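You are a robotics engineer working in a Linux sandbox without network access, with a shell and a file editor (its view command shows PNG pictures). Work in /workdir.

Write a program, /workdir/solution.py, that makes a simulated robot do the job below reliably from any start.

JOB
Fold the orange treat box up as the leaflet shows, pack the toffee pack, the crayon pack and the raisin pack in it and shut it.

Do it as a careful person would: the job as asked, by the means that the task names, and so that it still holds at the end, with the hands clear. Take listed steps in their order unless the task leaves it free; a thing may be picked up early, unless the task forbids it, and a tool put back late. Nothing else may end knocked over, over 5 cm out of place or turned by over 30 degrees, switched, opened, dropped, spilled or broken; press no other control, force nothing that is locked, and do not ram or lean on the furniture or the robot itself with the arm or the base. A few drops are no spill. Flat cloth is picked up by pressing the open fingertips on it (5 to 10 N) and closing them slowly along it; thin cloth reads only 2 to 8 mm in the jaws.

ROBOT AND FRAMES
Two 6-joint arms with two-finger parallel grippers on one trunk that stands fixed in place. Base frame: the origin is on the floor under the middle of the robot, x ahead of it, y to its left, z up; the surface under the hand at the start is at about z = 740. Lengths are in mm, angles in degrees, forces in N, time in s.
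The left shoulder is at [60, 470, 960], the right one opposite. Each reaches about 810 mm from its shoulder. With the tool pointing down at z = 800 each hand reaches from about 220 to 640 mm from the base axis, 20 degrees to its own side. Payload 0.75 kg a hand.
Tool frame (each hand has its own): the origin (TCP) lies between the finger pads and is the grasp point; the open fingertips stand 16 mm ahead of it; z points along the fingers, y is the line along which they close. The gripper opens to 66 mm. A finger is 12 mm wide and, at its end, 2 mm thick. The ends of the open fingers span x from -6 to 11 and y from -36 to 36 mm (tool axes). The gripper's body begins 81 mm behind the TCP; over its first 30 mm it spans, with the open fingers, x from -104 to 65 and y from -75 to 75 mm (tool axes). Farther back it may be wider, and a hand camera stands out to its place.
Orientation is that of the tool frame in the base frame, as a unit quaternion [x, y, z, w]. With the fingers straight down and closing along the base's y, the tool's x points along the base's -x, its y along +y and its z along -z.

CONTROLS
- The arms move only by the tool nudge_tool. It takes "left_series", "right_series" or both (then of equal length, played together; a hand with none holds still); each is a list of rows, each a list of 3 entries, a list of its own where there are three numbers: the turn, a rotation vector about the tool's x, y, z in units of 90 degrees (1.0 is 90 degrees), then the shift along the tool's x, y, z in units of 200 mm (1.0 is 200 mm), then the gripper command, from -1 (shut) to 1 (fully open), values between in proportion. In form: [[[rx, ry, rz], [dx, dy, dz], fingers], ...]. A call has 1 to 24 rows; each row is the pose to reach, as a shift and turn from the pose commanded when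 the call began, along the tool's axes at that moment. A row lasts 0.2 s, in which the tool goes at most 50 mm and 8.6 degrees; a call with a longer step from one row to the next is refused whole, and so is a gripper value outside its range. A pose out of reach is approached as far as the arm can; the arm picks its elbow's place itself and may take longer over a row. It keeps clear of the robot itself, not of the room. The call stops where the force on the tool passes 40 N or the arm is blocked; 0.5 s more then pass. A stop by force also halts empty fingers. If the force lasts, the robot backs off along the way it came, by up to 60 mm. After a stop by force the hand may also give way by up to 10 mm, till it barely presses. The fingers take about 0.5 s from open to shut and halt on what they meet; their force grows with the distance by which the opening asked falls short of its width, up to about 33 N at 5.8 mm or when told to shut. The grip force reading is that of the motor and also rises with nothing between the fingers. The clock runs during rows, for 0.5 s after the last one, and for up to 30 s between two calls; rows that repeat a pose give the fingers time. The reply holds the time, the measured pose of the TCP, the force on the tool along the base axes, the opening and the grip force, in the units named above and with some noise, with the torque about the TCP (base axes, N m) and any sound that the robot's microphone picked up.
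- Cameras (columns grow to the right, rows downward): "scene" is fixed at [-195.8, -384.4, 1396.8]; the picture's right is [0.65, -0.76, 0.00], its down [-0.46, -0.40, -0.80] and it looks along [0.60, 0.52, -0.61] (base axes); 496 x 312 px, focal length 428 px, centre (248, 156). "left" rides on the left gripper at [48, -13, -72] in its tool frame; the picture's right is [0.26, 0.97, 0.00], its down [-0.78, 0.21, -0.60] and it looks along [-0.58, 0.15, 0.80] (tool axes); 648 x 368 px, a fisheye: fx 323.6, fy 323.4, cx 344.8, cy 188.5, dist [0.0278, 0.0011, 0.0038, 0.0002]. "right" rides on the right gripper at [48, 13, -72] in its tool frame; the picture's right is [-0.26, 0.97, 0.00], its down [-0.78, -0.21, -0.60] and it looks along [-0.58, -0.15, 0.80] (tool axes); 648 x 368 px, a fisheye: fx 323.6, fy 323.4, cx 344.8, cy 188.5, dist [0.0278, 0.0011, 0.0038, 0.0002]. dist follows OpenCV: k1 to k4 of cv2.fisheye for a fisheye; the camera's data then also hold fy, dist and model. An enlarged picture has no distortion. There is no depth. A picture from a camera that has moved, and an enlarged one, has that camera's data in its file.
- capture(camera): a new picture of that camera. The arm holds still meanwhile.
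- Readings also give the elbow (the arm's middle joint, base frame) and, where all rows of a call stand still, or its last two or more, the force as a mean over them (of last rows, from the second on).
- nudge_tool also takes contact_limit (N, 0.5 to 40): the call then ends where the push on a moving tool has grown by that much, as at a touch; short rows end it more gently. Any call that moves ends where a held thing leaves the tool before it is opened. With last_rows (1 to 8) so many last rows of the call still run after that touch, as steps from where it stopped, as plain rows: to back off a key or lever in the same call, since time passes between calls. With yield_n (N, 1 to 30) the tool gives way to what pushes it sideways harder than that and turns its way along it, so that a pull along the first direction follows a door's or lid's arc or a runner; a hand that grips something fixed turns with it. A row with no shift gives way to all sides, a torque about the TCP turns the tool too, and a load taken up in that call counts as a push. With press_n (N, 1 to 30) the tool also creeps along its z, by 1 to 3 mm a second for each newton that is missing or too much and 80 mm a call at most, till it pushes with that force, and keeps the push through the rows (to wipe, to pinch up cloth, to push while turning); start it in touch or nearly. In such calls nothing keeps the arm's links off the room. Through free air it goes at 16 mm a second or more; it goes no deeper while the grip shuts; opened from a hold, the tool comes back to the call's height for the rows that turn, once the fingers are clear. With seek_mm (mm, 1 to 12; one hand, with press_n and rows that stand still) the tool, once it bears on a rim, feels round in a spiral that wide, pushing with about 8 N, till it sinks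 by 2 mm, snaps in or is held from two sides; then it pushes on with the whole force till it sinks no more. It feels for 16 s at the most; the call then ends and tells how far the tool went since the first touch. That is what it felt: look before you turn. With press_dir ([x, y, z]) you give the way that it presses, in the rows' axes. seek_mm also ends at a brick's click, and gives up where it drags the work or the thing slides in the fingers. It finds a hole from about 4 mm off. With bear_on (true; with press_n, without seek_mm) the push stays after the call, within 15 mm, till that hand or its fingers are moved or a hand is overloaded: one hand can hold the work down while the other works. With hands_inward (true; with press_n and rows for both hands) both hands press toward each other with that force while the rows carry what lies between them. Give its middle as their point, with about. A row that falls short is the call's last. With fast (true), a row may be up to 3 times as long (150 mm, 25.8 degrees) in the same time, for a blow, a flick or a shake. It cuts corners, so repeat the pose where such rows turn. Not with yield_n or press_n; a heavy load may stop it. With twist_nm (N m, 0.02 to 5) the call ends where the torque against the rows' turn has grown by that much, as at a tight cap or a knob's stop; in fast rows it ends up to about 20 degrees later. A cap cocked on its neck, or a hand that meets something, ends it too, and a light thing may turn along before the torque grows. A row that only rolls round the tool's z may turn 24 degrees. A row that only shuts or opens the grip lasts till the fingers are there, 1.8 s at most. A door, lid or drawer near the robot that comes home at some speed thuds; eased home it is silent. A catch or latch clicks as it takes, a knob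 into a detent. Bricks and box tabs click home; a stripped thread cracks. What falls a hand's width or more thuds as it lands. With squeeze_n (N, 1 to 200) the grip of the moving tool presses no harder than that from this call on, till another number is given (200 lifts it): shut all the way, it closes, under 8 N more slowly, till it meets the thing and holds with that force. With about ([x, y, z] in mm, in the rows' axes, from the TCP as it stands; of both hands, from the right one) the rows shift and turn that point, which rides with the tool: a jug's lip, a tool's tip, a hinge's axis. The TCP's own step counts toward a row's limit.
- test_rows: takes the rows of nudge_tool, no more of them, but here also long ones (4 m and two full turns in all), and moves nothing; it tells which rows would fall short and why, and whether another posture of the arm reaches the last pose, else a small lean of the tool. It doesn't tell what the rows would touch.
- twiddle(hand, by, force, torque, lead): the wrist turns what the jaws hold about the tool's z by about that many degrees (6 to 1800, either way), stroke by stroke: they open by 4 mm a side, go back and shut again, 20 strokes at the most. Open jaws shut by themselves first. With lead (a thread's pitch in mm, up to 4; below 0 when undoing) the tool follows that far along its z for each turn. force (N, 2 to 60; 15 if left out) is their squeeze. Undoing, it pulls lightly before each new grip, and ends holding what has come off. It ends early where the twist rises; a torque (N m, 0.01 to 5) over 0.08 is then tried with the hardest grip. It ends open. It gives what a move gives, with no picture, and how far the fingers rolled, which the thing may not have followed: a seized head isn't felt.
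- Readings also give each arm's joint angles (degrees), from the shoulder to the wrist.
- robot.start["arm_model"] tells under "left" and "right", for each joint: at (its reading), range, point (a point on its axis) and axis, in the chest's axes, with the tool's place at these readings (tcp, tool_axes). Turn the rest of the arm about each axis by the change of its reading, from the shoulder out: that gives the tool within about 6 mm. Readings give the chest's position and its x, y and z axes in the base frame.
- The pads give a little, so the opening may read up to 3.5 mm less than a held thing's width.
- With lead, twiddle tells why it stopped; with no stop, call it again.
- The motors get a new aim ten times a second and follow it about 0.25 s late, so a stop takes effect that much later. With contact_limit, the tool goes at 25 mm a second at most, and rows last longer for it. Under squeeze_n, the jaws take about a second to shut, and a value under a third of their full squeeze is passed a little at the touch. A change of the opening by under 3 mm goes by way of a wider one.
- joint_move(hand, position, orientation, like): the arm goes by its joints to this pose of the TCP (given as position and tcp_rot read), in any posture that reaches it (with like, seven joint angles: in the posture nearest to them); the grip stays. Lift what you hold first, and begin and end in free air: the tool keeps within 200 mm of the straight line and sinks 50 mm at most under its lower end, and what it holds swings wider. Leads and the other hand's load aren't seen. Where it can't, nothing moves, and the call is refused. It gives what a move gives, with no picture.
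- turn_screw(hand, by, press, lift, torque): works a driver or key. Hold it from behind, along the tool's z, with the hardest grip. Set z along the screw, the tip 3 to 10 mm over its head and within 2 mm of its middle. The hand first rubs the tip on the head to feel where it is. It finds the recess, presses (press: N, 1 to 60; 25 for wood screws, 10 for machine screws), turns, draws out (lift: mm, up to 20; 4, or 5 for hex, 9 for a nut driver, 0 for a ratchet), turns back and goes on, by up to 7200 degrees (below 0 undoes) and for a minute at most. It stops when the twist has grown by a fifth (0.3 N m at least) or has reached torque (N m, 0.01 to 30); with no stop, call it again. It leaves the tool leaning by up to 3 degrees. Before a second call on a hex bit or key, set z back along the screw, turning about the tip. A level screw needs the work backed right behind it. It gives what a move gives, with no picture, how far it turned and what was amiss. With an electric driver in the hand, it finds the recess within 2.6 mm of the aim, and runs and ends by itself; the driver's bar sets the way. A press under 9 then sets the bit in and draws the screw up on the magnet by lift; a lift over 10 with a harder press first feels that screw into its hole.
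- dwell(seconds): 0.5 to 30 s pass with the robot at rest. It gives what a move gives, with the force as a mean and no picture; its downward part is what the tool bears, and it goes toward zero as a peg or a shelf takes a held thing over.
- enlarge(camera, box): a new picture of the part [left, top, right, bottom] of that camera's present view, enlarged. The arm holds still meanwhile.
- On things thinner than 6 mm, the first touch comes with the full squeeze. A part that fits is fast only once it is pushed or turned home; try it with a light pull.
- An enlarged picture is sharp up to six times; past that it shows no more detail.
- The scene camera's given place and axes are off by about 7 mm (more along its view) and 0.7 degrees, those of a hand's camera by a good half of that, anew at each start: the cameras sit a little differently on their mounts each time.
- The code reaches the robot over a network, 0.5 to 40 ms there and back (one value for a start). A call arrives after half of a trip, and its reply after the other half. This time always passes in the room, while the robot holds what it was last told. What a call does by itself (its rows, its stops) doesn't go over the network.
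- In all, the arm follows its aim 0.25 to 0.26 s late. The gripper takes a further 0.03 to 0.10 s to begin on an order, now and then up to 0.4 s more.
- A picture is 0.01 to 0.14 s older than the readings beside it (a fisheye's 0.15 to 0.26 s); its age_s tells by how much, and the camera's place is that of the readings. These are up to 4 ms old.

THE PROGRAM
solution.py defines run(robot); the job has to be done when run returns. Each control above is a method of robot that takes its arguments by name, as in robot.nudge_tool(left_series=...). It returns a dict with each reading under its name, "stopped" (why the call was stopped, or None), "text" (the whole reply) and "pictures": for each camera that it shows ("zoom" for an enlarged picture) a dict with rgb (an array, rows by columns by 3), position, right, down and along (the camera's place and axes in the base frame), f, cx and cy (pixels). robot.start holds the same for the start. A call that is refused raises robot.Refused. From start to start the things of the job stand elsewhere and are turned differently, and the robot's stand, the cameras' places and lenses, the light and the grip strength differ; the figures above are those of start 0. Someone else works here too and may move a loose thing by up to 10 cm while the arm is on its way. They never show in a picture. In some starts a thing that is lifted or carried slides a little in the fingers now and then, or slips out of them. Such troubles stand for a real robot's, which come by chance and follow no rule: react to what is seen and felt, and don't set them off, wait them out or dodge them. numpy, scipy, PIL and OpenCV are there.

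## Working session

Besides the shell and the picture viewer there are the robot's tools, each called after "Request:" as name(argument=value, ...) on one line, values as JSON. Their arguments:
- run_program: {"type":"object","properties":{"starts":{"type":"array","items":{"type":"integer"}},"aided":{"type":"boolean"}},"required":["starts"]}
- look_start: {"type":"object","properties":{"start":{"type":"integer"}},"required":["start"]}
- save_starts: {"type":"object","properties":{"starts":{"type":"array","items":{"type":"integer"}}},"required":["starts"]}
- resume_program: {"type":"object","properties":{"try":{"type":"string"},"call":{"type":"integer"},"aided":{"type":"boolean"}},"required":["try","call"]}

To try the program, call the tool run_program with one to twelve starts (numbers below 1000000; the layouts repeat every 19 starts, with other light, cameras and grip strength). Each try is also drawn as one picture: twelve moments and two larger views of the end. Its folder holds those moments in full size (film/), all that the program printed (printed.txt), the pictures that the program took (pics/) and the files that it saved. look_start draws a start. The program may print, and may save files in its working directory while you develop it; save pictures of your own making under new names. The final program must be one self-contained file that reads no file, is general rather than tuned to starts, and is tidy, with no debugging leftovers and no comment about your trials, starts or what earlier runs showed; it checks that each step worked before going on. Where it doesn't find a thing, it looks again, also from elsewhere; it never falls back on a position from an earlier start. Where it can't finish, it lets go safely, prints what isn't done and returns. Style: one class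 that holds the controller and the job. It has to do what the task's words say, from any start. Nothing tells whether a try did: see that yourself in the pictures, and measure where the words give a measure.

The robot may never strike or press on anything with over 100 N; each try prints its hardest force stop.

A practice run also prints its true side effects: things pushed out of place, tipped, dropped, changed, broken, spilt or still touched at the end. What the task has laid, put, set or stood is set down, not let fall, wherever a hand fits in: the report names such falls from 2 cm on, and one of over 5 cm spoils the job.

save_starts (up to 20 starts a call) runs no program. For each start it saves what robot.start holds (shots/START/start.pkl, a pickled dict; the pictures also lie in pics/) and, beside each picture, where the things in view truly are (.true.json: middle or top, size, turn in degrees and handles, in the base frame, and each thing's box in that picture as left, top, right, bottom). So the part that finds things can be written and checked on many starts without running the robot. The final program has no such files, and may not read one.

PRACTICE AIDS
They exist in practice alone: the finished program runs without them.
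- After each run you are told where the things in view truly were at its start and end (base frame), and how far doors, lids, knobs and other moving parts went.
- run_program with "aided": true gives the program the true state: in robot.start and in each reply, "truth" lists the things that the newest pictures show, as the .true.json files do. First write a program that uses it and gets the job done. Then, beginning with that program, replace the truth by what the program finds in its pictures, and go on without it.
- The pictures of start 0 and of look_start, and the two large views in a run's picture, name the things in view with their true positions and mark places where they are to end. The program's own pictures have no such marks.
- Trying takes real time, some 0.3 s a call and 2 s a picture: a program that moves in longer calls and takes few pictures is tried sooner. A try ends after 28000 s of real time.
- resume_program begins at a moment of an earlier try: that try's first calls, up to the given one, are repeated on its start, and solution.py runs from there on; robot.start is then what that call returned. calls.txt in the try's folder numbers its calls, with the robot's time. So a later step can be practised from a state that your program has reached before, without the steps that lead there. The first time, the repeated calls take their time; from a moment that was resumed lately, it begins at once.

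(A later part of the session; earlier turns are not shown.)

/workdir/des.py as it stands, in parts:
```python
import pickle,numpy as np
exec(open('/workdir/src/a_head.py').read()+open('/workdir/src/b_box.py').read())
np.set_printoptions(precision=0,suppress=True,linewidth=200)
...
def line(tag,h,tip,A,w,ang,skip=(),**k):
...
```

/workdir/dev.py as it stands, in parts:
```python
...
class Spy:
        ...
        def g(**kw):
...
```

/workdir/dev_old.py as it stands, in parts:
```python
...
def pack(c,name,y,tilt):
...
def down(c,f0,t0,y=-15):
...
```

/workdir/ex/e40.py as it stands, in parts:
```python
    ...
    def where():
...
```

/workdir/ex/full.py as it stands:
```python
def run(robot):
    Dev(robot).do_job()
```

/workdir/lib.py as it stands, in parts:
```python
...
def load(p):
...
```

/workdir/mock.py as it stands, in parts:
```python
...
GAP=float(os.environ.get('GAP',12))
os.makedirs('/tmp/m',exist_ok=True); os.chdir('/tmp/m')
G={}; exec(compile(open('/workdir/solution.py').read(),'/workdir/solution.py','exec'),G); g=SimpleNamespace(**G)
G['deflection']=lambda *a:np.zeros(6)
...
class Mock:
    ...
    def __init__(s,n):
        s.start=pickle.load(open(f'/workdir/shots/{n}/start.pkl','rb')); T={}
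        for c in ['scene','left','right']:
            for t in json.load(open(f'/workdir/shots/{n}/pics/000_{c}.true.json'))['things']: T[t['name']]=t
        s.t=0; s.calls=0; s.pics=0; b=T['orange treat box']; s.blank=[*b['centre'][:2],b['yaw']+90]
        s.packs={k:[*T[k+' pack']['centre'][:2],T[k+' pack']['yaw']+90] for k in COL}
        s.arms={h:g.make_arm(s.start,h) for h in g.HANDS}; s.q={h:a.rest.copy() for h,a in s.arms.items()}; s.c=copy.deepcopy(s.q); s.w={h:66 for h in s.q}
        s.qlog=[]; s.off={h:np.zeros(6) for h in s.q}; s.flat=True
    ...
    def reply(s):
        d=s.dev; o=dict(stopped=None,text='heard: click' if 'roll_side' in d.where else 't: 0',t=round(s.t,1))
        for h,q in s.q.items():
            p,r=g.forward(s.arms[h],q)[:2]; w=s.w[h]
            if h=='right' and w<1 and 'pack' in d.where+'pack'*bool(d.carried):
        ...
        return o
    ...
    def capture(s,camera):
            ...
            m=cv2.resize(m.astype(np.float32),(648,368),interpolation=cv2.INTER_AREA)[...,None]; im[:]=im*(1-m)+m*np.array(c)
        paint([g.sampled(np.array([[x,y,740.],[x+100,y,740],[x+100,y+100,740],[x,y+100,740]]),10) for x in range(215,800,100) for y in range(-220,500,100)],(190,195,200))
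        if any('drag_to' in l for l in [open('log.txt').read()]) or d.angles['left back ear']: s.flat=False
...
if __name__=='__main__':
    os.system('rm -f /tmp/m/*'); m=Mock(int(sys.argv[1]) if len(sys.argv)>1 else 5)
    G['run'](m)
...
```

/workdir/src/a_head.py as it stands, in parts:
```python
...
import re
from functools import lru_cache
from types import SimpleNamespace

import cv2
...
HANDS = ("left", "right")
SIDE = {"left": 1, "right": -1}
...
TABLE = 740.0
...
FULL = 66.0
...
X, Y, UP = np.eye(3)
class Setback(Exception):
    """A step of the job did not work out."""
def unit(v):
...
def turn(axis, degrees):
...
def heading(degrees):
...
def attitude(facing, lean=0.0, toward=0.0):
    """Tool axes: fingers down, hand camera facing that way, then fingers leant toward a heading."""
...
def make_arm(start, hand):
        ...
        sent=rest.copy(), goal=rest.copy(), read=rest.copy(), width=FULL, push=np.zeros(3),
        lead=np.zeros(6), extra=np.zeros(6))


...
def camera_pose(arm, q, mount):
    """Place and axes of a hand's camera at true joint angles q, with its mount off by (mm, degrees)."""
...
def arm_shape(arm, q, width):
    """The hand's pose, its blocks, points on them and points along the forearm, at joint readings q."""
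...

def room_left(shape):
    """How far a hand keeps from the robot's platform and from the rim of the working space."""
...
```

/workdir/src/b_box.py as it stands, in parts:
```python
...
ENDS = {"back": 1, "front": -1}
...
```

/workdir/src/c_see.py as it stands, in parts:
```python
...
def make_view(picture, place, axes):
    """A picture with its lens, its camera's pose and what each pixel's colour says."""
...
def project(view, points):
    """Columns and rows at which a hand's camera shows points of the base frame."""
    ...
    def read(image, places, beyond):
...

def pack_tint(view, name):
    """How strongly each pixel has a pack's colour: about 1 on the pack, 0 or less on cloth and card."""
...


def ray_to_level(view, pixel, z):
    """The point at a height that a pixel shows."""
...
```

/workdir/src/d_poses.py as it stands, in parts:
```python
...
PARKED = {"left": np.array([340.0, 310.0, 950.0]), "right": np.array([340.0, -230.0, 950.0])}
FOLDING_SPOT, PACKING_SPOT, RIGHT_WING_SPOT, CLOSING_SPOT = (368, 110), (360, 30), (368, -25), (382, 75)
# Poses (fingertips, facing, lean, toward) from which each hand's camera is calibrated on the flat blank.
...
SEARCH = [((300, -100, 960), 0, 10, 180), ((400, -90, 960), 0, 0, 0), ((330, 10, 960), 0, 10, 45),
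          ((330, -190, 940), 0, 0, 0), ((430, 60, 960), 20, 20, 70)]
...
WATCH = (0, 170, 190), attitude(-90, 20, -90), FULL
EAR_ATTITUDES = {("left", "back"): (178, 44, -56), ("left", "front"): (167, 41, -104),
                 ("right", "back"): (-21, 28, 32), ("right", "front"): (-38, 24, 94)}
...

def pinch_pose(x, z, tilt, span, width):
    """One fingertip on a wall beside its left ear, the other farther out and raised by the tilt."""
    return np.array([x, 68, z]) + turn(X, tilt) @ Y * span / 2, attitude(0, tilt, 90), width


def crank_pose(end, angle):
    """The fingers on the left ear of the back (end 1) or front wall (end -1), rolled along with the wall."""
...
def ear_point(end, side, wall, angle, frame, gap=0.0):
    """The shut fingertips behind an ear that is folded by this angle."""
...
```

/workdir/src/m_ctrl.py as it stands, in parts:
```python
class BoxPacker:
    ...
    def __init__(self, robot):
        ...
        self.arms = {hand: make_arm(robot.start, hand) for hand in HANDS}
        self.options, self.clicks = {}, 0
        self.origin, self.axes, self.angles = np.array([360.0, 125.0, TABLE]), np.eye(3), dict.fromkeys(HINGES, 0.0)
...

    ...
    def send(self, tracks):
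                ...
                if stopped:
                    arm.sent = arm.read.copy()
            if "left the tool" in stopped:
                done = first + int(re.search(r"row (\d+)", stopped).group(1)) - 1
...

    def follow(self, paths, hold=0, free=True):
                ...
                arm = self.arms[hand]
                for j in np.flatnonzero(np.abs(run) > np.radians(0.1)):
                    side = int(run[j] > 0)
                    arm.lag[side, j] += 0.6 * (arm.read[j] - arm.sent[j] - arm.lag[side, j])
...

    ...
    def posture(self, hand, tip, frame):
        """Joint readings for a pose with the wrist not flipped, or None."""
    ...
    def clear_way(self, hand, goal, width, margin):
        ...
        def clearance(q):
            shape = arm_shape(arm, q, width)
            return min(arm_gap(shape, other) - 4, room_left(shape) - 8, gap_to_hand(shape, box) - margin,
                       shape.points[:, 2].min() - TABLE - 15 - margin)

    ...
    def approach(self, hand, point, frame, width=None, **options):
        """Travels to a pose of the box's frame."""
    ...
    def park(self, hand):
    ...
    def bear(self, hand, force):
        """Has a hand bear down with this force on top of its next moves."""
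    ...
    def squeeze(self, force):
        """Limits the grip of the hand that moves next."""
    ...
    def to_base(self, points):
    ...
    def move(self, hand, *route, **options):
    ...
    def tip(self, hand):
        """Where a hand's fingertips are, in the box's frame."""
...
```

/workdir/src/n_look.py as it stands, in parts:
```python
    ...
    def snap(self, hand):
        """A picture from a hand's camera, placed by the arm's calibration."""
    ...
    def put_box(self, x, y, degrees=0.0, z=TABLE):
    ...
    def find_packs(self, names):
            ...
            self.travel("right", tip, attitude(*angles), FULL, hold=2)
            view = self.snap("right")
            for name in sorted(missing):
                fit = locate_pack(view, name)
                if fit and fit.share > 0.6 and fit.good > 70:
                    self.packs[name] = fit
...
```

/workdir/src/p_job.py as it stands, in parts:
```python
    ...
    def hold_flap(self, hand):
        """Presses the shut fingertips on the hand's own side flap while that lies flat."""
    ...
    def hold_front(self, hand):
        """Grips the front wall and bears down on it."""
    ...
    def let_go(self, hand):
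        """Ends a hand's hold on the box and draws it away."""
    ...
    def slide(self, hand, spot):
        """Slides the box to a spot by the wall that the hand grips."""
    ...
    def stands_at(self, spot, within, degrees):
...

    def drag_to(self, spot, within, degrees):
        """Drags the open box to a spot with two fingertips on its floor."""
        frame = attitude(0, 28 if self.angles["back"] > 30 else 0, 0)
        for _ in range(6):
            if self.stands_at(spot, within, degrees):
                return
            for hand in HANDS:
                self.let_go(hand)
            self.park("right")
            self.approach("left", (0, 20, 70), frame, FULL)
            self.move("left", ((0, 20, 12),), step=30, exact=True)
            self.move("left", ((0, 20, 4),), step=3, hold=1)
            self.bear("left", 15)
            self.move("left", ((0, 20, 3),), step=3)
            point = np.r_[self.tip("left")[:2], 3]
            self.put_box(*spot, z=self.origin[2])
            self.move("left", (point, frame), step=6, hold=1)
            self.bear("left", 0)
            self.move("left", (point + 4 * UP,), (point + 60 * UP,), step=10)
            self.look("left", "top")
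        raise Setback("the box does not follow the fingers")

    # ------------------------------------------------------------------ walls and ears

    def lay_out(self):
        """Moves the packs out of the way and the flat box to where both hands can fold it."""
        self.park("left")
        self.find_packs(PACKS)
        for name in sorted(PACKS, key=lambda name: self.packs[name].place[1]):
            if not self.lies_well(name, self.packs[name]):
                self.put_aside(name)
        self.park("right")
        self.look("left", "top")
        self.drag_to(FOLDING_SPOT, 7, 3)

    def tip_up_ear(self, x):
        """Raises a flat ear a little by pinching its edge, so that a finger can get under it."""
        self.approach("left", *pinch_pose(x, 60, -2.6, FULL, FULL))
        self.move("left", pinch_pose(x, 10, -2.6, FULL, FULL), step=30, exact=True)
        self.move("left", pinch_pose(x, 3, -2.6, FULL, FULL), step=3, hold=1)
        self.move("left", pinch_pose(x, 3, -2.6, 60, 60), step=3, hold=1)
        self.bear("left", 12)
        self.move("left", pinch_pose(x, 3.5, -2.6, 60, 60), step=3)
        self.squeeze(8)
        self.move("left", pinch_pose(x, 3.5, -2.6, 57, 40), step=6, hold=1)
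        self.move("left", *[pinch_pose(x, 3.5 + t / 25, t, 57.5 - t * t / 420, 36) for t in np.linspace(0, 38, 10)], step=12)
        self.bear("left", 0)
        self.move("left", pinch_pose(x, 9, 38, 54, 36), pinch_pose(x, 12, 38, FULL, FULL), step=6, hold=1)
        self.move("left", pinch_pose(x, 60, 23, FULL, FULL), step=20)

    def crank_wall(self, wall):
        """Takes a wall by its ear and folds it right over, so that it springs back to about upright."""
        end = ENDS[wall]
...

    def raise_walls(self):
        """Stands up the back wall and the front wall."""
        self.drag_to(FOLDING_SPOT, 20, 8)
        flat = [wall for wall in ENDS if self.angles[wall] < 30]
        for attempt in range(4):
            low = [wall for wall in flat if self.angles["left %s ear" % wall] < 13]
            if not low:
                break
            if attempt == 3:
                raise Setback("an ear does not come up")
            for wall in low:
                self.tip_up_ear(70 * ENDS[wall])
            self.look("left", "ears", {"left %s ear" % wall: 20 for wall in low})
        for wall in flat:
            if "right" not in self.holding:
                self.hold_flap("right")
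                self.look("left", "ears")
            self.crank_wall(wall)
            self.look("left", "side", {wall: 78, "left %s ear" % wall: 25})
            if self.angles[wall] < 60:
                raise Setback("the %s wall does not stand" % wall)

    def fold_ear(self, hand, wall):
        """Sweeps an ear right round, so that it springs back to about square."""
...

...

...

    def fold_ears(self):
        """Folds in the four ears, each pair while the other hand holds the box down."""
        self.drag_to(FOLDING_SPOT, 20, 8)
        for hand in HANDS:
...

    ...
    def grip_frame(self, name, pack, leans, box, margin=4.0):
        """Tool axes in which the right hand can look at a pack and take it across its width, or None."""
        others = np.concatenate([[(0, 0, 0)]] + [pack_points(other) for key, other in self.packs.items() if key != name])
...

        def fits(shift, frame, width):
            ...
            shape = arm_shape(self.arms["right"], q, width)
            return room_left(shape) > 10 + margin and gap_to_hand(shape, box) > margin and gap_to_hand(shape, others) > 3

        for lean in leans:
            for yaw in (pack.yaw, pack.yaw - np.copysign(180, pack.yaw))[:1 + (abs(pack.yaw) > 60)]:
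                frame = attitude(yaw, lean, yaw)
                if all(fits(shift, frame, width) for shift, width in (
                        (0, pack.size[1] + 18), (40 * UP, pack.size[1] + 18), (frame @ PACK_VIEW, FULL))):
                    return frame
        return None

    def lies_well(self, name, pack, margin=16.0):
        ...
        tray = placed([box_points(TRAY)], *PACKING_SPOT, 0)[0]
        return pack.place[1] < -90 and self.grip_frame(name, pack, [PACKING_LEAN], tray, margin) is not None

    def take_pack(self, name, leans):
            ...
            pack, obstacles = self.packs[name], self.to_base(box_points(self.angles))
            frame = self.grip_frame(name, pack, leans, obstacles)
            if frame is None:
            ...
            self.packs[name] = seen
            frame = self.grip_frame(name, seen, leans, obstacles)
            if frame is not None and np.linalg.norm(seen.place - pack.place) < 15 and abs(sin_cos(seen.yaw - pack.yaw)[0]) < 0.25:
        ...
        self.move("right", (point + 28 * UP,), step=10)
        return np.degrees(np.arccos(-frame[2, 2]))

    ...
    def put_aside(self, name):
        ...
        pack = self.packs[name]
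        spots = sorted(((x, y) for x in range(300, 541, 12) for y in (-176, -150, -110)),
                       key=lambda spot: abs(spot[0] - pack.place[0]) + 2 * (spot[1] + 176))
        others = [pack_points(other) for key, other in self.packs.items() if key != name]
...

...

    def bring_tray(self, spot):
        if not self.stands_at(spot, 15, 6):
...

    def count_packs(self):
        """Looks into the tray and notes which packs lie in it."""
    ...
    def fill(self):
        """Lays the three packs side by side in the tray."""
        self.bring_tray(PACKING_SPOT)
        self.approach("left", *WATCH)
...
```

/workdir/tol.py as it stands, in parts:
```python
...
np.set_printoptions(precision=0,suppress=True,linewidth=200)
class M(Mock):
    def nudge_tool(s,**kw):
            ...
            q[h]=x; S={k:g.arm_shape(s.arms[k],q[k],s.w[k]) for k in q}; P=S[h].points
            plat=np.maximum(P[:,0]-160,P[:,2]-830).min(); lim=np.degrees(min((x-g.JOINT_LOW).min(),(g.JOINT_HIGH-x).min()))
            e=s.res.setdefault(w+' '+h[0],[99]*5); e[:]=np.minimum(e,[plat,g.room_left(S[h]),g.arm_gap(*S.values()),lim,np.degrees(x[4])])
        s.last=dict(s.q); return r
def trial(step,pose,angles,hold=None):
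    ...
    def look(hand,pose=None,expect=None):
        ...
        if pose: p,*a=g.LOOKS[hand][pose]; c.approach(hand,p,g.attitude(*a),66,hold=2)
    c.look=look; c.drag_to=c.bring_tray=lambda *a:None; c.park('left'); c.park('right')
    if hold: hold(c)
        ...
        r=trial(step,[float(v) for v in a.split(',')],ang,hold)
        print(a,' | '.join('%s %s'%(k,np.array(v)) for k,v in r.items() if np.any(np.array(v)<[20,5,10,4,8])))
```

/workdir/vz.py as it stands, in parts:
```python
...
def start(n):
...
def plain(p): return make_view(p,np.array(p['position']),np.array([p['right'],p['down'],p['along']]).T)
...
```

```bash
cd /workdir; sed -i 's/^class M(Mock):/class Mock(Mock):/; s/m=M(5)/m=Mock(5)/' tol.py
python3 - <<'E'
s=open('/workdir/tol.py').read()
s=s.replace("plat=np.maximum(P[:,0]-160,P[:,2]-830).min();","plat=min(np.maximum(P[:,0]-160,P[:,2]-830).min() for o in ([0,0,0,7,0,0],[0,0,0,-7,0,0],[3,0,0,0,0,4],[-3,0,0,0,0,-4]) for P in [g.arm_shape(s.arms[h],x+np.radians(o),s.w[h]).points]);")
s=s.replace("[20,5,10,4,8]","[12,0,10,4,8]")
open('/workdir/tol.py','w').write(s)
E
(python3 tol.py ears 370.7,102,8.2 362,112,0 350,100,5 350,100,-5 372,124,5 372,124,-5 > /tmp/e.txt; python3 tol.py sides 362,112,0 350,100,5 350,100,-5 372,124,5 372,124,-5 >> /tmp/e.txt) 2>&1 | tail -3 & python3 tol.py walls 362,112,0 350,100,5 350,100,-5 372,124,5 372,124,-5 2>&1 | tail; wait; cat /tmp/e.txt
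```

```text
platform room gap limit q5
362,112,0 
350,100,5 
350,100,-5 
372,124,5 crank_wall l [ 46. -10.  99.  26.  32.]
372,124,-5 crank_wall l [ 78. -10.  99.  27.  38.]
platform room gap limit q5
370.7,102,8.2 fold_ear l [-4. -2. 99.  4. 14.]
362,112,0 
350,100,5 fold_ear l [-8. -6. 99.  6. 16.]
350,100,-5 fold_ear r [ 5. 26. 99. 18. 21.]
372,124,5 fold_ear l [ 4.  9. 99. 17. 20.]
372,124,-5 
platform room gap limit q5
   ! 26 heard: click
   ! 27 heard: click
   ! 28 heard: click
   ! 29 heard: click
   ! 30 heard: click
   ! 31 heard: click
   ! 32 heard: click
   ! 45 heard: click
   ! 46 heard: click
   ! 47 heard: click
   ! 48 heard: click
   ! 49 heard: click
   ! 50 heard: click
   ! 51 heard: click
   ! 52 heard: click
   ! 53 heard: click
   ! 54 heard: click
362,112,0 
   ! 26 heard: click
   ! 27 heard: click
   ! 28 heard: click
   ! 29 heard: click
   ! 30 heard: click
   ! 31 heard: click
   ! 32 heard: click
   ! 45 heard: click
   ! 46 heard: click
   ! 47 heard: click
   ! 48 heard: click
   ! 49 heard: click
   ! 50 heard: click
   ! 51 heard: click
   ! 52 heard: click
   ! 53 heard: click
   ! 54 heard: click
350,100,5 
   ! 26 heard: click
   ! 27 heard: click
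   ! 28 heard: click
   ! 29 heard: click
   ! 30 heard: click
   ! 31 heard: click
   ! 32 heard: click
   ! 45 heard: click
   ! 46 heard: click
   ! 47 heard: click
   ! 48 heard: click
   ! 49 heard: click
   ! 50 heard: click
   ! 51 heard: click
   ! 52 heard: click
   ! 53 heard: click
   ! 54 heard: click
350,100,-5 right_wall r [12. 21. 99. 25. 29.]
   ! 26 heard: click
   ! 27 heard: click
   ! 28 heard: click
   ! 29 heard: click
   ! 30 heard: click
   ! 31 heard: click
   ! 32 heard: click
   ! 45 heard: click
   ! 46 heard: click
   ! 47 heard: click
   ! 48 heard: click
   ! 49 heard: click
   ! 50 heard: click
   ! 51 heard: click
   ! 52 heard: click
   ! 53 heard: click
   ! 54 heard: click
372,124,5 
   ! 26 heard: click
   ! 27 heard: click
   ! 28 heard: click
   ! 29 heard: click
   ! 30 heard: click
   ! 31 heard: click
   ! 32 heard: click
   ! 45 heard: click
   ! 46 heard: click
   ! 47 heard: click
   ! 48 heard: click
   ! 49 heard: click
   ! 50 heard: click
   ! 51 heard: click
   ! 52 heard: click
   ! 53 heard: click
   ! 54 heard: click
372,124,-5 
```

```bash
cd /workdir; sed -i "s/text='heard: click' if 'roll_side' in d.where else 't: 0'/text='t: heard: click' if 'roll_side' in d.where else 't: 0'/" mock.py; cat > /tmp/t.py <<'E'
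import sys; sys.path.insert(0,'/workdir')
from tol import *
for att in eval(sys.argv[1]):
    G['EAR_ATTITUDES']['left','front']=att
    for pose in ((350,100,5),(360,110,0),(365,115,-5)):
        def step(c): c.look('left','side'); c.fold_ear('left','front'); c.fold_ear('left','back')
        r=trial(step,pose,W,lambda c:c.hold_flap('right')); print(att,pose,[np.array(v) for k,v in r.items() if k.startswith(('fold_ear','FAIL'))])
E
python3 /tmp/t.py "[(178,41,-104),(190,41,-104),(178,41,-112)]" & python3 /tmp/t.py "[(185,43,-110),(195,43,-110),(167,41,-120)]" > /tmp/e.txt; wait; cat /tmp/e.txt
```

```text
(178, 41, -104) (350, 100, 5) [array([ 4.,  8., 99.,  6., 16.])]
(178, 41, -104) (360, 110, 0) [array([13., 16., 99., 16., 22.])]
(178, 41, -104) (365, 115, -5) [array([30.,  9., 99., 17., 26.])]
(190, 41, -104) (350, 100, 5) [array([16., 19., 99.,  2., 16.])]
(190, 41, -104) (360, 110, 0) [array([21., 12., 99.,  4., 22.])]
(190, 41, -104) (365, 115, -5) [array([30.,  9., 99.,  5., 26.])]
(178, 41, -112) (350, 100, 5) [array([14., 17., 99.,  6., 16.])]
(178, 41, -112) (360, 110, 0) [array([24., 19., 99., 10., 22.])]
(178, 41, -112) (365, 115, -5) [array([42., 14., 99., 12., 26.])]
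(185, 43, -110) (350, 100, 5) [array([16., 15., 99.,  5., 16.])]
(185, 43, -110) (360, 110, 0) [array([22., 12., 99.,  7., 22.])]
(185, 43, -110) (365, 115, -5) [array([39.,  8., 99.,  8., 26.])]
(195, 43, -110) (350, 100, 5) [array([25., 13., 99.,  9., 42.]), array([-99, -99, -99, -99, -99])]
(195, 43, -110) (360, 110, 0) [array([31.,  8., 99.,  7., 45.]), array([-99, -99, -99, -99, -99])]
(195, 43, -110) (365, 115, -5) [array([43.,  3., 99.,  6., 49.]), array([-99, -99, -99, -99, -99])]
(167, 41, -120) (350, 100, 5) [array([14., 16., 99.,  6., 16.])]
(167, 41, -120) (360, 110, 0) [array([33., 19., 99., 16., 22.])]
(167, 41, -120) (365, 115, -5) [array([52., 14., 99., 18., 26.])]
```

```bash
cd /workdir; cat > /tmp/t.py <<'E'
import sys; sys.path.insert(0,'/workdir')
from tol import *
m=Mock(5); m.res={}; m.last=dict(m.q); c=G['Dev'](m)
for pose in ((350,100,5),(362,110,0)):
  c.put_box(*pose)
  def q(h,p,f): 
    x=c.posture(h,c.to_base(p),c.axes@f); return None if x is None else np.degrees(x)
  for e in (1,-1): print('crank',e,*[q('left',*g.crank_pose(e,a)) for a in (0,80,170)])
  for (h,w),att in list(g.EAR_ATTITUDES.items())+[(('left','front'),(167,41,-118)),(('left','back'),(178,44,-62)),(('left','back'),(170,44,-62)),(('left','back'),(21,35,-50)),(('left','front'),(20,35,-110))]:
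    f=g.attitude(*att); print(h,w,att,*[q(h,g.ear_point(g.ENDS[w],g.SIDE[h],78,a,f),f) for a in (0,90,160)])
  print('hold',q('left',(0,112,4),g.attitude(167,41,-104)), 'side look',q('left',(15,130,190),g.attitude(-90,12,-90)),'pinch',q('left',(70,100,4),g.attitude(0,38,90)))
E
python3 /tmp/t.py; grep -n "def ear" -A14 dev_old.py | cut -c1-220 | head -50
```

```text
crank 1 [ 19.  35. 117.  84.  40. 131.] [ 22.  30. 122.  77.  34.  64.] [ 22.  31. 125.  91.  39. -49.]
crank -1 [ 34.  27. 144. 120.  40. -78.] [ 31.  24. 138.  98.  32.  14.] [ 26.  29. 131.  86.  43. 121.]
left back (178, 44, -56) [ 29.  28. 136. 148.  29.  66.] [ 39.  27. 138. 163.  29.  60.] [ 42.  30. 131. 164.  25.  62.]
left front (167, 41, -104) [ 27.  25. 138.  88.  39. 117.] [ 28.  28. 128.  80.  39. 128.] [ 34.  29. 126.  85.  37. 130.]
right back (-21, 28, 32) [ 55.  45.  83. -19.  26.  86.] [ 60.  44.  84. -23.  28.  95.] [ 61.  51.  71. -20.  34.  91.]
right front (-38, 24, 94) [55. 38. 97. 32. 32. 62.] [53. 44. 83. 27. 39. 67.] [57. 47. 77. 25. 40. 73.]
left front (167, 41, -118) [ 26.  28. 131.  69.  44. 137.] [ 27.  31. 120.  64.  47. 146.] [ 33.  32. 119.  67.  45. 148.]
left back (178, 44, -62) [ 26.  28. 134. 135.  30.  78.] [ 36.  27. 137. 150.  29.  71.] [ 39.  30. 130. 150.  25.  75.]
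left back (170, 44, -62) [ 26.  28. 134. 135.  30.  70.] [ 36.  27. 137. 150.  30.  63.] [ 39.  30. 130. 150.  25.  67.]
left back (21, 35, -50) [ 33.  25. 131. 145.  12. -85.] [  41.   23.  133.  170.   12. -102.] None
left front (20, 35, -110) [ 29.  24. 133.  72.  36. -11.] [ 29.  28. 123.  64.  38.  -0.] [ 35.  30. 121.  67.  36.   2.]
hold [ 22.  32. 126.  77.  41. 125.] side look [ 34.   3. 110.  11.  60. -55.] pinch [ 47.  57.  65. -22.  90.  59.]
crank 1 [ 17.  38. 110.  73.  45. 136.] [ 19.  33. 115.  67.  39.  68.] [ 19.  34. 119.  80.  43. -43.]
crank -1 [ 27.  27. 140. 104.  41. -73.] [ 25.  25. 133.  83.  35.  20.] [ 21.  31. 125.  74.  47. 125.]
left back (178, 44, -56) [ 24.  30. 131. 130.  29.  76.] [ 33.  27. 135. 145.  29.  68.] [ 36.  30. 128. 146.  25.  71.]
left front (167, 41, -104) [ 22.  27. 133.  75.  42. 121.] [ 24.  30. 122.  69.  44. 132.] [ 30.  31. 122.  74.  41. 132.]
right back (-21, 28, 32) [ 56.  46.  81. -23.  29.  94.] [ 61.  46.  80. -26.  32. 101.] [ 62.  53.  66. -22.  38.  97.]
right front (-38, 24, 94) [56. 39. 94. 29. 31. 71.] [54. 45. 81. 25. 38. 75.] [58. 49. 74. 22. 40. 81.]
left front (167, 41, -118) [ 22.  30. 125.  59.  49. 139.] [ 24.  34. 114.  56.  52. 147.] [ 29.  34. 114.  60.  49. 149.]
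left back (178, 44, -62) [ 22.  30. 129. 118.  30.  87.] [ 30.  28. 134. 132.  30.  80.] [ 34.  31. 127. 132.  26.  84.]
left back (170, 44, -62) [ 22.  30. 129. 118.  31.  79.] [ 30.  28. 134. 132.  30.  72.] [ 34.  31. 127. 132.  26.  76.]
left back (21, 35, -50) [ 28.  27. 127. 116.  14. -64.] [ 36.  24. 131. 138.  12. -80.] [ 39.  28. 123. 132.   9. -71.]
left front (20, 35, -110) [ 24.  26. 128.  61.  41.  -9.] [ 26.  30. 118.  56.  44.   0.] [ 32.  31. 117.  59.  41.   2.]
hold [ 18.  34. 120.  66.  46. 129.] side look [ 31.   6. 106.  12.  63. -64.] pinch [ 46.  58.  63. -25.  89.  54.]
135:def ear(c,e,sg,phi,top=170,r=33,s=11):
136-    h=HANDS[sg<0]; G=lambda *r,**k:c.go(**k,**{h:list(r)})
137-    A=attitude(*{(1,1):(178,44,-56),(-1,1):(167,41,-104),(1,-1):(-21,28,32),(-1,-1):(-38,24,94)}[e,sg])
138-    p=np.radians(phi); hh=np.array([e*np.cos(p),0,np.sin(p)]); n=np.array([-e*np.sin(p),0,np.cos(p)]); Y=np.array([0,sg,0.])
139-    def P(a,more=0):
140-        a=np.radians(a); u=Y*np.cos(a)+n*np.sin(a); o=Y*np.sin(a)-n*np.cos(a)
141-        q=np.array([e*51.5,sg*80,1.5])+s*hh+r*u+o*(1.5+5.5*abs(o@A[:,0])+2*abs(o@A[:,1])+more); q[2]=max(q[2],16); return q
142-    q=P(0,26); c.travel(h,(e*30,sg*155,110),A,0); G((q*[1,0,0]+[0,sg*160,50],),(q*[1,0,0]+[0,sg*145,20],),step=30,exact=True)
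143-    G((q,),step=15)
144-    for lo,hi in ((0,90),(100,140),(150,top)):
145-        G(*[(P(a),) for a in range(lo,hi+1,10)],step=8,hold=1); rep(c,'ear %d'%hi,h)
146-    G(*[(P(a),) for a in range(160,59,-20)],step=12); G((P(60)+[0,sg*25,50],),(P(60)+[0,sg*30,100],),step=20); rep(c,'off',h)
147-
148-def roll1(c,sg,edge=16):
149-    h=HANDS[sg<0]; G=lambda *r,**k:c.go(**k,**{h:list(r)}); A=attitude(0,30,0); Y=np.array([0,sg,0.]); w=60
--
269:def earpress(c,sg,f=12):
270-    h=HANDS[sg<0]; G=lambda *r,**k:c.go(**k,**{h:list(r)}); A=attitude(-sg*90,60,-sg*90)
271-    c.travel(h,(0,sg*120,110),A,42); G(((0,sg*68,62),),step=20,exact=True); G(((0,sg*68,49),),step=4,hold=1); rep(c,'on ears',h)
272-    c.arms[h].push=-f*UP*(not MOCK(c)); G(((0,sg*68,46),None,38),((0,sg*68,38),None,12),step=1.5,hold=2); rep(c,'pressed',h)
273-def lift2(c,sg):
274-    h=HANDS[sg<0]; G=lambda *r,**k:c.go(**k,**{h:list(r)}); w=60; A=attitude(0,30,0)
275-    B=lambda y,z:(np.array([0,sg*(y-w/2),z+2.6]),A,w)
276-    G(B(200,60),B(200,6),step=20,exact=True); G(B(181,6),step=4,hold=1); rep(c,'touch',h)
277-    def E(a,over,below): a=np.radians(a); return B(83.2+105*np.cos(a)-over,1.5+105*np.sin(a)-below)
278-    for lo,hi in ((12,30),(33,60),(63,90)):
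279-        G(*[E(a,np.interp(a,(12,40,90),(7,10,2)),np.interp(a,(12,40,90),(15,15,22))) for a in range(lo,hi+1,3)],step=12,hold=1); rep(c,'lift %d'%hi,h)
280-
281-def roll7(c,sg):
282-    h=HANDS[sg<0]; G=lambda *r,**k:c.go(**k,**{h:list(r)}); o=HANDS[sg>0]
283-    def S(ya,z,yb=None):
```

```bash
cd /workdir; ls runs/079_start5/v*.pkl | xargs -n1 basename | head -18 | tr '\n' ' '; rm -f v/a.png; python3 mont.py v/a.png 2 1.2 runs/079_start5/pics/{050,052,000,029}_right.png
```

```text
v004.pkl v007.pkl v009.pkl v011.pkl v013.pkl v015.pkl v018.pkl v022.pkl v024.pkl v026.pkl v028.pkl v030.pkl v033.pkl v035.pkl v038.pkl v040.pkl v056.pkl v067.pkl xargs: basename: terminated by signal 13
```

View /workdir/v/a.png

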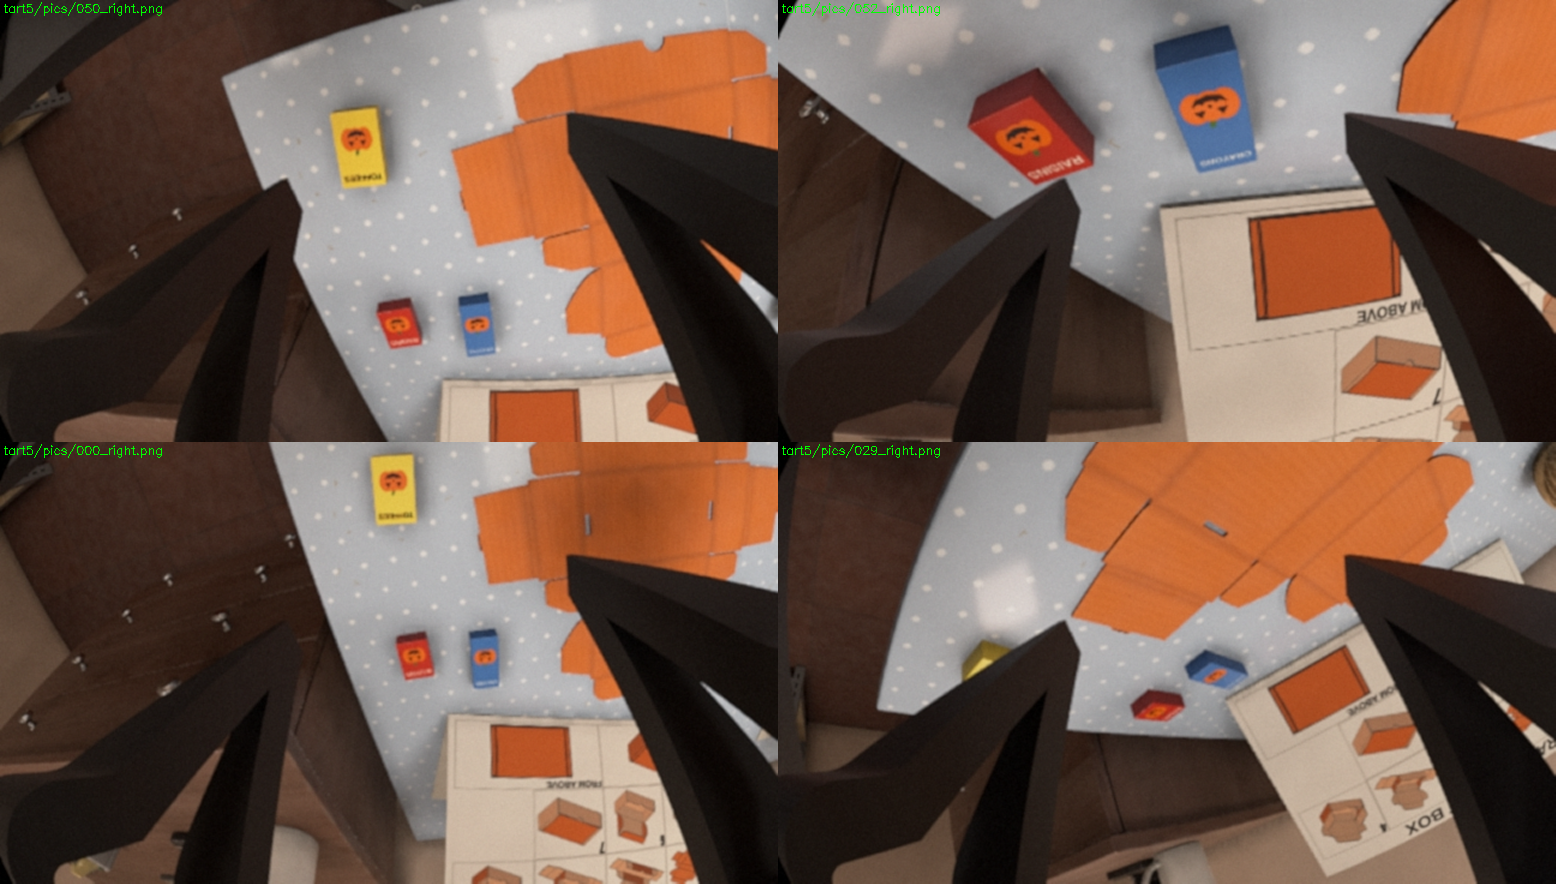

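```bash
cd /workdir; python3 - <<'E'
from vz import *
S,T=start(5); arm=make_arm(S,'right'); off=np.radians([-0.2,-0.5,0.5,0.3,-1,-3.3]); mount=np.array([-4.1,-3.4,10.1,.1,.1,-.3])
p=S['pictures']['right']; v=make_view(p,*camera_pose(arm,arm.rest+off,mount))
for n,px,z in (('corner',(292,294),880),('edge',(340,400),880),('front',(10,318),880),('table edge',(300,90),740),('table edge',(380,310),740)): print(n,ray_to_level(v,np.array(px)/1.2,z))
d=pickle.load(open('runs/079_start5/v022.pkl','rb')); v=make_view(p,*camera_pose(arm,d['q']+off,mount))
for n,px,z in (('edge',(322,420),880),('edge',(502,370),880),('table corner',(100,266),740),('leaf',(448,258),740)): print(n,ray_to_level(v,np.array(px)/1.2,z))
E
```

```text
corner [ 493.8 -288.5  880. ]
edge [ 682.  -310.1  880. ]
front [ 491.1 -805.9  880. ]
table edge [ 361.9 -267.1  740. ]
table edge [ 681.9 -267.3  740. ]
edge [ 534.8 -385.8  880. ]
edge [ 894.6 -308.1  880. ]
table corner [ 251.7 -269.6  740. ]
leaf [ 636.  -169.8  740. ]
```

```bash
cd /workdir; python3 - <<'E'
def sub(p,*pairs):
    s=open(p).read()
    for a,b in pairs:
        assert s.count(a)>=1,(p,a)
        s=s.replace(a,b)
    open(p,'w').write(s)
open('/workdir/sub.py','w').write('''def sub(p,*pairs):
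    p='/workdir/'+p; s=open(p).read()
    for a,b in pairs:
        assert s.count(a)>=1,(p,a)
        s=s.replace(a,b)
    open(p,'w').write(s)
def cut(p,a,b,new):
    """Replaces from text a up to (not including) text b."""
    p='/workdir/'+p; s=open(p).read(); i=s.index(a); j=s.index(b,i+1) if b else len(s)
    open(p,'w').write(s[:i]+new+s[j:])
''')
E
python3 - <<'E'
import sys; sys.path.insert(0,'/workdir')
from sub import *
cut('src/a_head.py','def room_left',None,'''def room_left(shape, edge):
    """How far a hand keeps from the robot's platform, the things along the table's far and left sides, and the
    cabinet beyond its right edge."""
    def outside(points):
        x, y, z = points.T
        return min(np.max(beyond, 0).min() for beyond in (
            (x - 160, z - 830), (445 - y, z - 885), (510 - x, 255 - y, z - 812), (0.9 * (600 - x) + 0.4 * (z - TABLE),),
            (435 - x, y - edge + 20, z - 880), (530 - x, y - edge + 45, z - 980)))
    return min(outside(shape.points), outside(shape.forearm) - 35)

''')
sub('src/m_ctrl.py',('room_left(shape) - 8','room_left(shape, self.edge) - 8'),
 ("self.options, self.clicks = {}, 0","self.options, self.clicks, self.edge = {}, 0, -220.0"),
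 ("arm.sent = arm.read.copy()\n","arm.sent, arm.astray = arm.read.copy(), True\n"),
 ("""                for j in np.flatnonzero(np.abs(run) > np.radians(0.1)):
""","""                if arm.astray and np.abs(run).min() > np.radians(1.0):
                    arm.sent, arm.astray = arm.read - np.where(run > 0, arm.lag[1], arm.lag[0]), False
                for j in np.flatnonzero(np.abs(run) > np.radians(0.1)):
"""))
sub('src/a_head.py',("lead=np.zeros(6), extra=np.zeros(6))","lead=np.zeros(6), extra=np.zeros(6), astray=False)"))
sub('src/d_poses.py',("(368, 110), (360, 30)","(362, 112), (360, 30)"),("(178, 44, -56)","(175, 44, -63)"),('"front"): (167, 41, -104)','"front"): (167, 41, -116)'))
sub('src/c_see.py',('def pack_tint(','''def table_edge(view):
    """The y of the table's right edge, or None where the picture does not show it."""
    xs, ys = np.meshgrid(np.arange(280.0, 560, 20), np.arange(-190.0, -320, -2), indexing="ij")
    pixels = project(view, np.stack([xs.ravel(), ys.ravel(), np.full(xs.size, TABLE)], -1))
    bright = ndimage.map_coordinates(view.bright, pixels.T[::-1], order=1).reshape(xs.shape)
    edges = [ys[0, np.flatnonzero(line > 0.62)[-1]] for line in bright if line.max() > 0.62]
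    return np.percentile(edges, 75) if len(edges) > 4 else None


def pack_tint('''))
sub('src/n_look.py',("""            view = self.snap("right")
""","""            view = self.snap("right")
            if tip == SEARCH[0][0]:
                self.edge = min(table_edge(view) or self.edge, -215.0)
"""))
cut('src/p_job.py','    def drag_to','    # ------------------------------------------------------------------ walls','''    def drag_to(self, spot, within, degrees):
        """Drags the flat box to a spot with two fingertips on its floor."""
        frame = attitude(0)
        for _ in range(6):
            if self.stands_at(spot, within, degrees):
                return
            self.let_go("right")
            self.park("right")
            self.approach("left", (0, 20, 70), frame, FULL)
            self.move("left", ((0, 20, 14),), ((0, 20, 9),), step=30)
            self.move("left", ((0, 20, 4),), step=3, hold=1)
            self.bear("left", 15)
            self.move("left", ((0, 20, 3),), step=3)
            point = np.r_[self.tip("left")[:2], 3]
            slip = np.clip(np.r_[spot - self.origin[:2], 0] / 4, -10, 10)
            self.put_box(*spot, z=self.origin[2])
            self.move("left", (point + slip, frame), step=6, hold=1)
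            self.bear("left", 0)
            self.move("left", (point + slip + 4 * UP,), (point + slip + 60 * UP,), step=10)
            self.look("left", "top")
        raise Setback("the box does not follow the fingers")

    def bring(self, spot, within=15, degrees=6):
        """Slides the box to a spot by its front wall, unless it stands there."""
        for _ in range(2):
            if not self.stands_at(spot, within, degrees):
                for hand in HANDS:
                    self.let_go(hand)
                self.park("right")
                self.hold_front("left")
                self.slide("left", spot)
                self.let_go("left")
                self.look("left", "side", {"front": self.angles["front"]})

''')
cut('src/p_job.py','    def bring_tray','    def count_packs','')
sub('src/p_job.py',('self.bring_tray(','self.bring('))
cut('src/p_job.py','    def tip_up_ear','    def crank_wall','''    def tip_up_ear(self, x):
        """Raises a flat ear a little by pinching its edge, so that a finger can get under it."""
        self.approach("left", *pinch_pose(x, 75, 60, -2.6, 60, 60))
        self.move("left", pinch_pose(x, 75, 10, -2.6, 60, 60), step=30, exact=True)
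        self.move("left", pinch_pose(x, 75, 3.5, -2.6, 60, 60), step=3)
        self.move("left", pinch_pose(x, 62, 3.5, -2.6, 60, 60), step=3, hold=1)
        y = self.tip("left")[1] - 30
        self.bear("left", 12)
        self.move("left", pinch_pose(x, y, 3.5, -2.6, 60, 60), step=3)
        self.squeeze(8)
        self.move("left", pinch_pose(x, y, 3.5, -2.6, 58, 40), step=6, hold=1)
        self.move("left", *[pinch_pose(x, y, 3.5 + t / 25, t, 58.5 - t * t / 420, 36) for t in np.linspace(0, 38, 10)], step=12)
        self.bear("left", 0)
        self.move("left", pinch_pose(x, y, 9, 38, 55, 36), pinch_pose(x, y, 12, 38, FULL, FULL), step=6, hold=1)
        self.move("left", pinch_pose(x, y, 60, 23, FULL, FULL), step=20)

''')
sub('src/d_poses.py',('def pinch_pose(x, z,','def pinch_pose(x, y, z,'),('np.array([x, 68, z])','np.array([x, y, z])'))
cut('src/p_job.py','    def raise_walls','    def fold_ear(','''    def raise_walls(self):
        """Stands up the back wall and the front wall."""
        flat = [wall for wall in ENDS if self.angles[wall] < 30]
        if len(flat) == len(ENDS):
            self.drag_to(FOLDING_SPOT, 12, 4)
        self.hold_flap("right")
        self.look("left", "ears")
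        for attempt in range(5):
            low = [wall for wall in flat if self.angles["left %s ear" % wall] < 12]
            if not low:
                break
            if attempt == 4:
                raise Setback("an ear does not come up")
            for wall in low:
                self.tip_up_ear(70 * ENDS[wall])
            self.look("left", "ears", {"left %s ear" % wall: 20 for wall in low})
        for wall in flat:
            self.crank_wall(wall)
            self.look("left", "side", {wall: 78, "left %s ear" % wall: 5})
            if self.angles[wall] < 60:
                raise Setback("the %s wall does not stand" % wall)

''')
sub('src/p_job.py',('''other hand holds the box down."""
        self.drag_to(FOLDING_SPOT, 20, 8)''','''other hand holds the box down."""
        self.bring(FOLDING_SPOT, 18, 6)'''),('''            self.drag_to(FOLDING_SPOT, 20, 8)
            if "left" not in''','''            self.bring(FOLDING_SPOT, 25, 9)
            if "left" not in'''),
 ('room_left(shape) > 10 + margin','room_left(shape, self.edge) > 8 + margin / 4'),
 ('''        for lean in leans:
            for yaw in (pack.yaw, pack.yaw - np.copysign(180, pack.yaw))[:1 + (abs(pack.yaw) > 60)]:
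                frame = attitude(yaw, lean, yaw)
''','''        for tilt, lean in product((0, 7, 14, 20), leans):
            for yaw in (pack.yaw, pack.yaw - np.copysign(180, pack.yaw))[:1 + (abs(pack.yaw) > 60)]:
                frame = turn(heading(yaw), -tilt) @ attitude(yaw, lean, yaw)
'''),
 ('''for y in (-176, -150, -110)),
                       key=lambda spot: abs(spot[0] - pack.place[0]) + 2 * (spot[1] + 176))''','''for y in (-176, -150, -110)),
                       key=lambda spot: abs(spot[0] - pack.place[0]) + 2 * spot[1])'''),
 ("return np.degrees(np.arccos(-frame[2, 2]))","return np.degrees(np.arcsin(frame[:, 2] @ -unit(frame[:, 0] * (1, 1, 0))))"))
sub('src/a_head.py',('from functools import lru_cache\n','from functools import lru_cache\nfrom itertools import product\n'))
sub('mock.py',('g.room_left(S[h])','g.room_left(S[h],d.edge)'))
sub('tol.py',('g.room_left(S[h])','g.room_left(S[h],-220)'),('c.bring_tray','c.bring'))
E
python3 - <<'E'
import sys; sys.path.insert(0,'/workdir')
from vz import *
f=turn(heading(0),-20)@attitude(0,28,0); print(f[:,2], np.degrees(np.arcsin(f[:, 2] @ -unit(f[:, 0] * (1, 1, 0)))))
import json
S,T=start(5); arm=make_arm(S,'right'); d=pickle.load(open('/workdir/runs/079_start5/v038.pkl','rb'))
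p=dict(S['pictures']['right']); p['rgb']=cv2.imread('/workdir/runs/079_start5/pics/050_right.png')[...,::-1]
print(table_edge(make_view(p,d['place'],d['axes'])))
print([table_edge(plain(start(n)[0]['pictures']['right'])) for n in range(19)])
E
```

```text
[ 0.5 -0.3 -0.8] 24.070747945188128
-262.0
[None, np.float64(-218.0), np.float64(-205.0), np.float64(-200.0), np.float64(-201.0), np.float64(-276.0), np.float64(-212.0), np.float64(-224.5), np.float64(-220.0), np.float64(-218.5), np.float64(-200.0), np.float64(-204.0), np.float64(-198.0), np.float64(-218.0), np.float64(-206.0), np.float64(-236.5), np.float64(-218.0), np.float64(-206.0), np.float64(-229.0)]
```

```bash
cd /workdir; python3 - <<'E'
import sys; sys.path.insert(0,'/workdir')
from sub import *
sub('src/p_job.py',("                    return frame\n","                    return frame, lean\n"),
 ('"""Tool axes in which the right hand can look at a pack and take it across its width, or None."""','"""Tool axes, and their lean, in which the right hand can look at a pack and take it across its width."""'),
 ("return None\n\n    def lies_well","return None, None\n\n    def lies_well"),
 ("tray, margin) is not None","tray, margin)[1] is not None"),
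 ("frame = self.grip_frame(name, pack, leans","frame, lean = self.grip_frame(name, pack, leans"),
 ("frame = self.grip_frame(name, seen, leans","frame, lean = self.grip_frame(name, seen, leans"),
 ("return np.degrees(np.arcsin(frame[:, 2] @ -unit(frame[:, 0] * (1, 1, 0))))","return lean"))
sub('mock.py',("os.makedirs('/tmp/m',exist_ok=True); os.chdir('/tmp/m')","D='/tmp/m'+os.environ.get('M',''); os.makedirs(D,exist_ok=True); os.chdir(D)"),("os.system('rm -f /tmp/m/*')","os.system('rm -f %s/*'%D)"),
 ("open('/workdir/solution.py').read()","open(os.environ.get('SOL','/workdir/solution.py')).read()"),
 ("np.array([[x,y,740.],[x+100,y,740],[x+100,y+100,740],[x,y+100,740]]),10) for x in range(215,800,100) for y in range(-220,500,100)","np.array([[x,y,740.],[x+100,y,740],[x+100,y+100,740],[x,y+100,740]]),10) for x in range(215,800,100) for y in range(s.edge,500,100)"),
 ("s.t=0; s.calls=0;","s.edge=-267 if n%19==5 else -222; s.t=0; s.calls=0;"))
E
./b ex/full.py; cp solution.py /tmp/sol.py
cat > ma <<'E'
#!/bin/bash
# mock over many starts, two at a time
cp /workdir/solution.py /tmp/sol.py
printf '%s\n' "$@" | xargs -P2 -I{} bash -c 'M={} SOL=/tmp/sol.py python3 /workdir/mock.py {} > /tmp/mock{}.txt 2>&1'
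for n in "$@"; do echo "== $n $(grep -c put_aside: /tmp/m$n/log.txt) $(grep 'mock ok' /tmp/mock$n.txt)"; grep -E '#|Setback|Not done|Error|While' /tmp/mock$n.txt | cut -c1-150; done
E
chmod +x ma; ./ma 5 4
```

```text
== 5 1 mock ok t=967 travel=358 calls=486 pics=56
   # 86 crank_wall:1120<raise_walls  ROOM table 28 room 4
   # 87 crank_wall:1121<raise_walls  ROOM table 27 room 5
   # 88 crank_wall:1122<raise_walls  ROOM table 25 room 12
   # 89 grip:1022<crank_wall  ROOM table 25 room 12
   # 91 crank_wall:1125<raise_walls  ROOM table 25 room -4
   # 92 crank_wall:1127<raise_walls  ROOM table 28 room -4
   # 100 crank_wall:1120<raise_walls  ROOM table 26 room 3
   # 101 crank_wall:1121<raise_walls  ROOM table 26 room 5
   # 122 fold_ear:1162<fold_ears  ROOM table 31 room 7
   # 237 travel:844<take_pack  BOX 8
   # 327 shut:1531<attempt  GAP 9
Setback while shutting the lid: the lid has sprung open.
Setback while shutting the lid: the lid has sprung open.
Setback while shutting the lid: the lid has sprung open.
Setback while shutting the lid: the lid has sprung open.
Not done: shutting the lid.
== 4 0 mock ok t=108 travel=108 calls=55 pics=21
Setback while laying it out: there is no free spot for the raisin pack.
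Setback while laying it out: there is no free spot for the raisin pack.
Setback while laying it out: there is no free spot for the raisin pack.
Setback while laying it out: there is no free spot for the raisin pack.
Not done: laying it out, raising the front and back walls, folding in the ears, folding the side walls, packing, folding the wings, folding the tuck f
```

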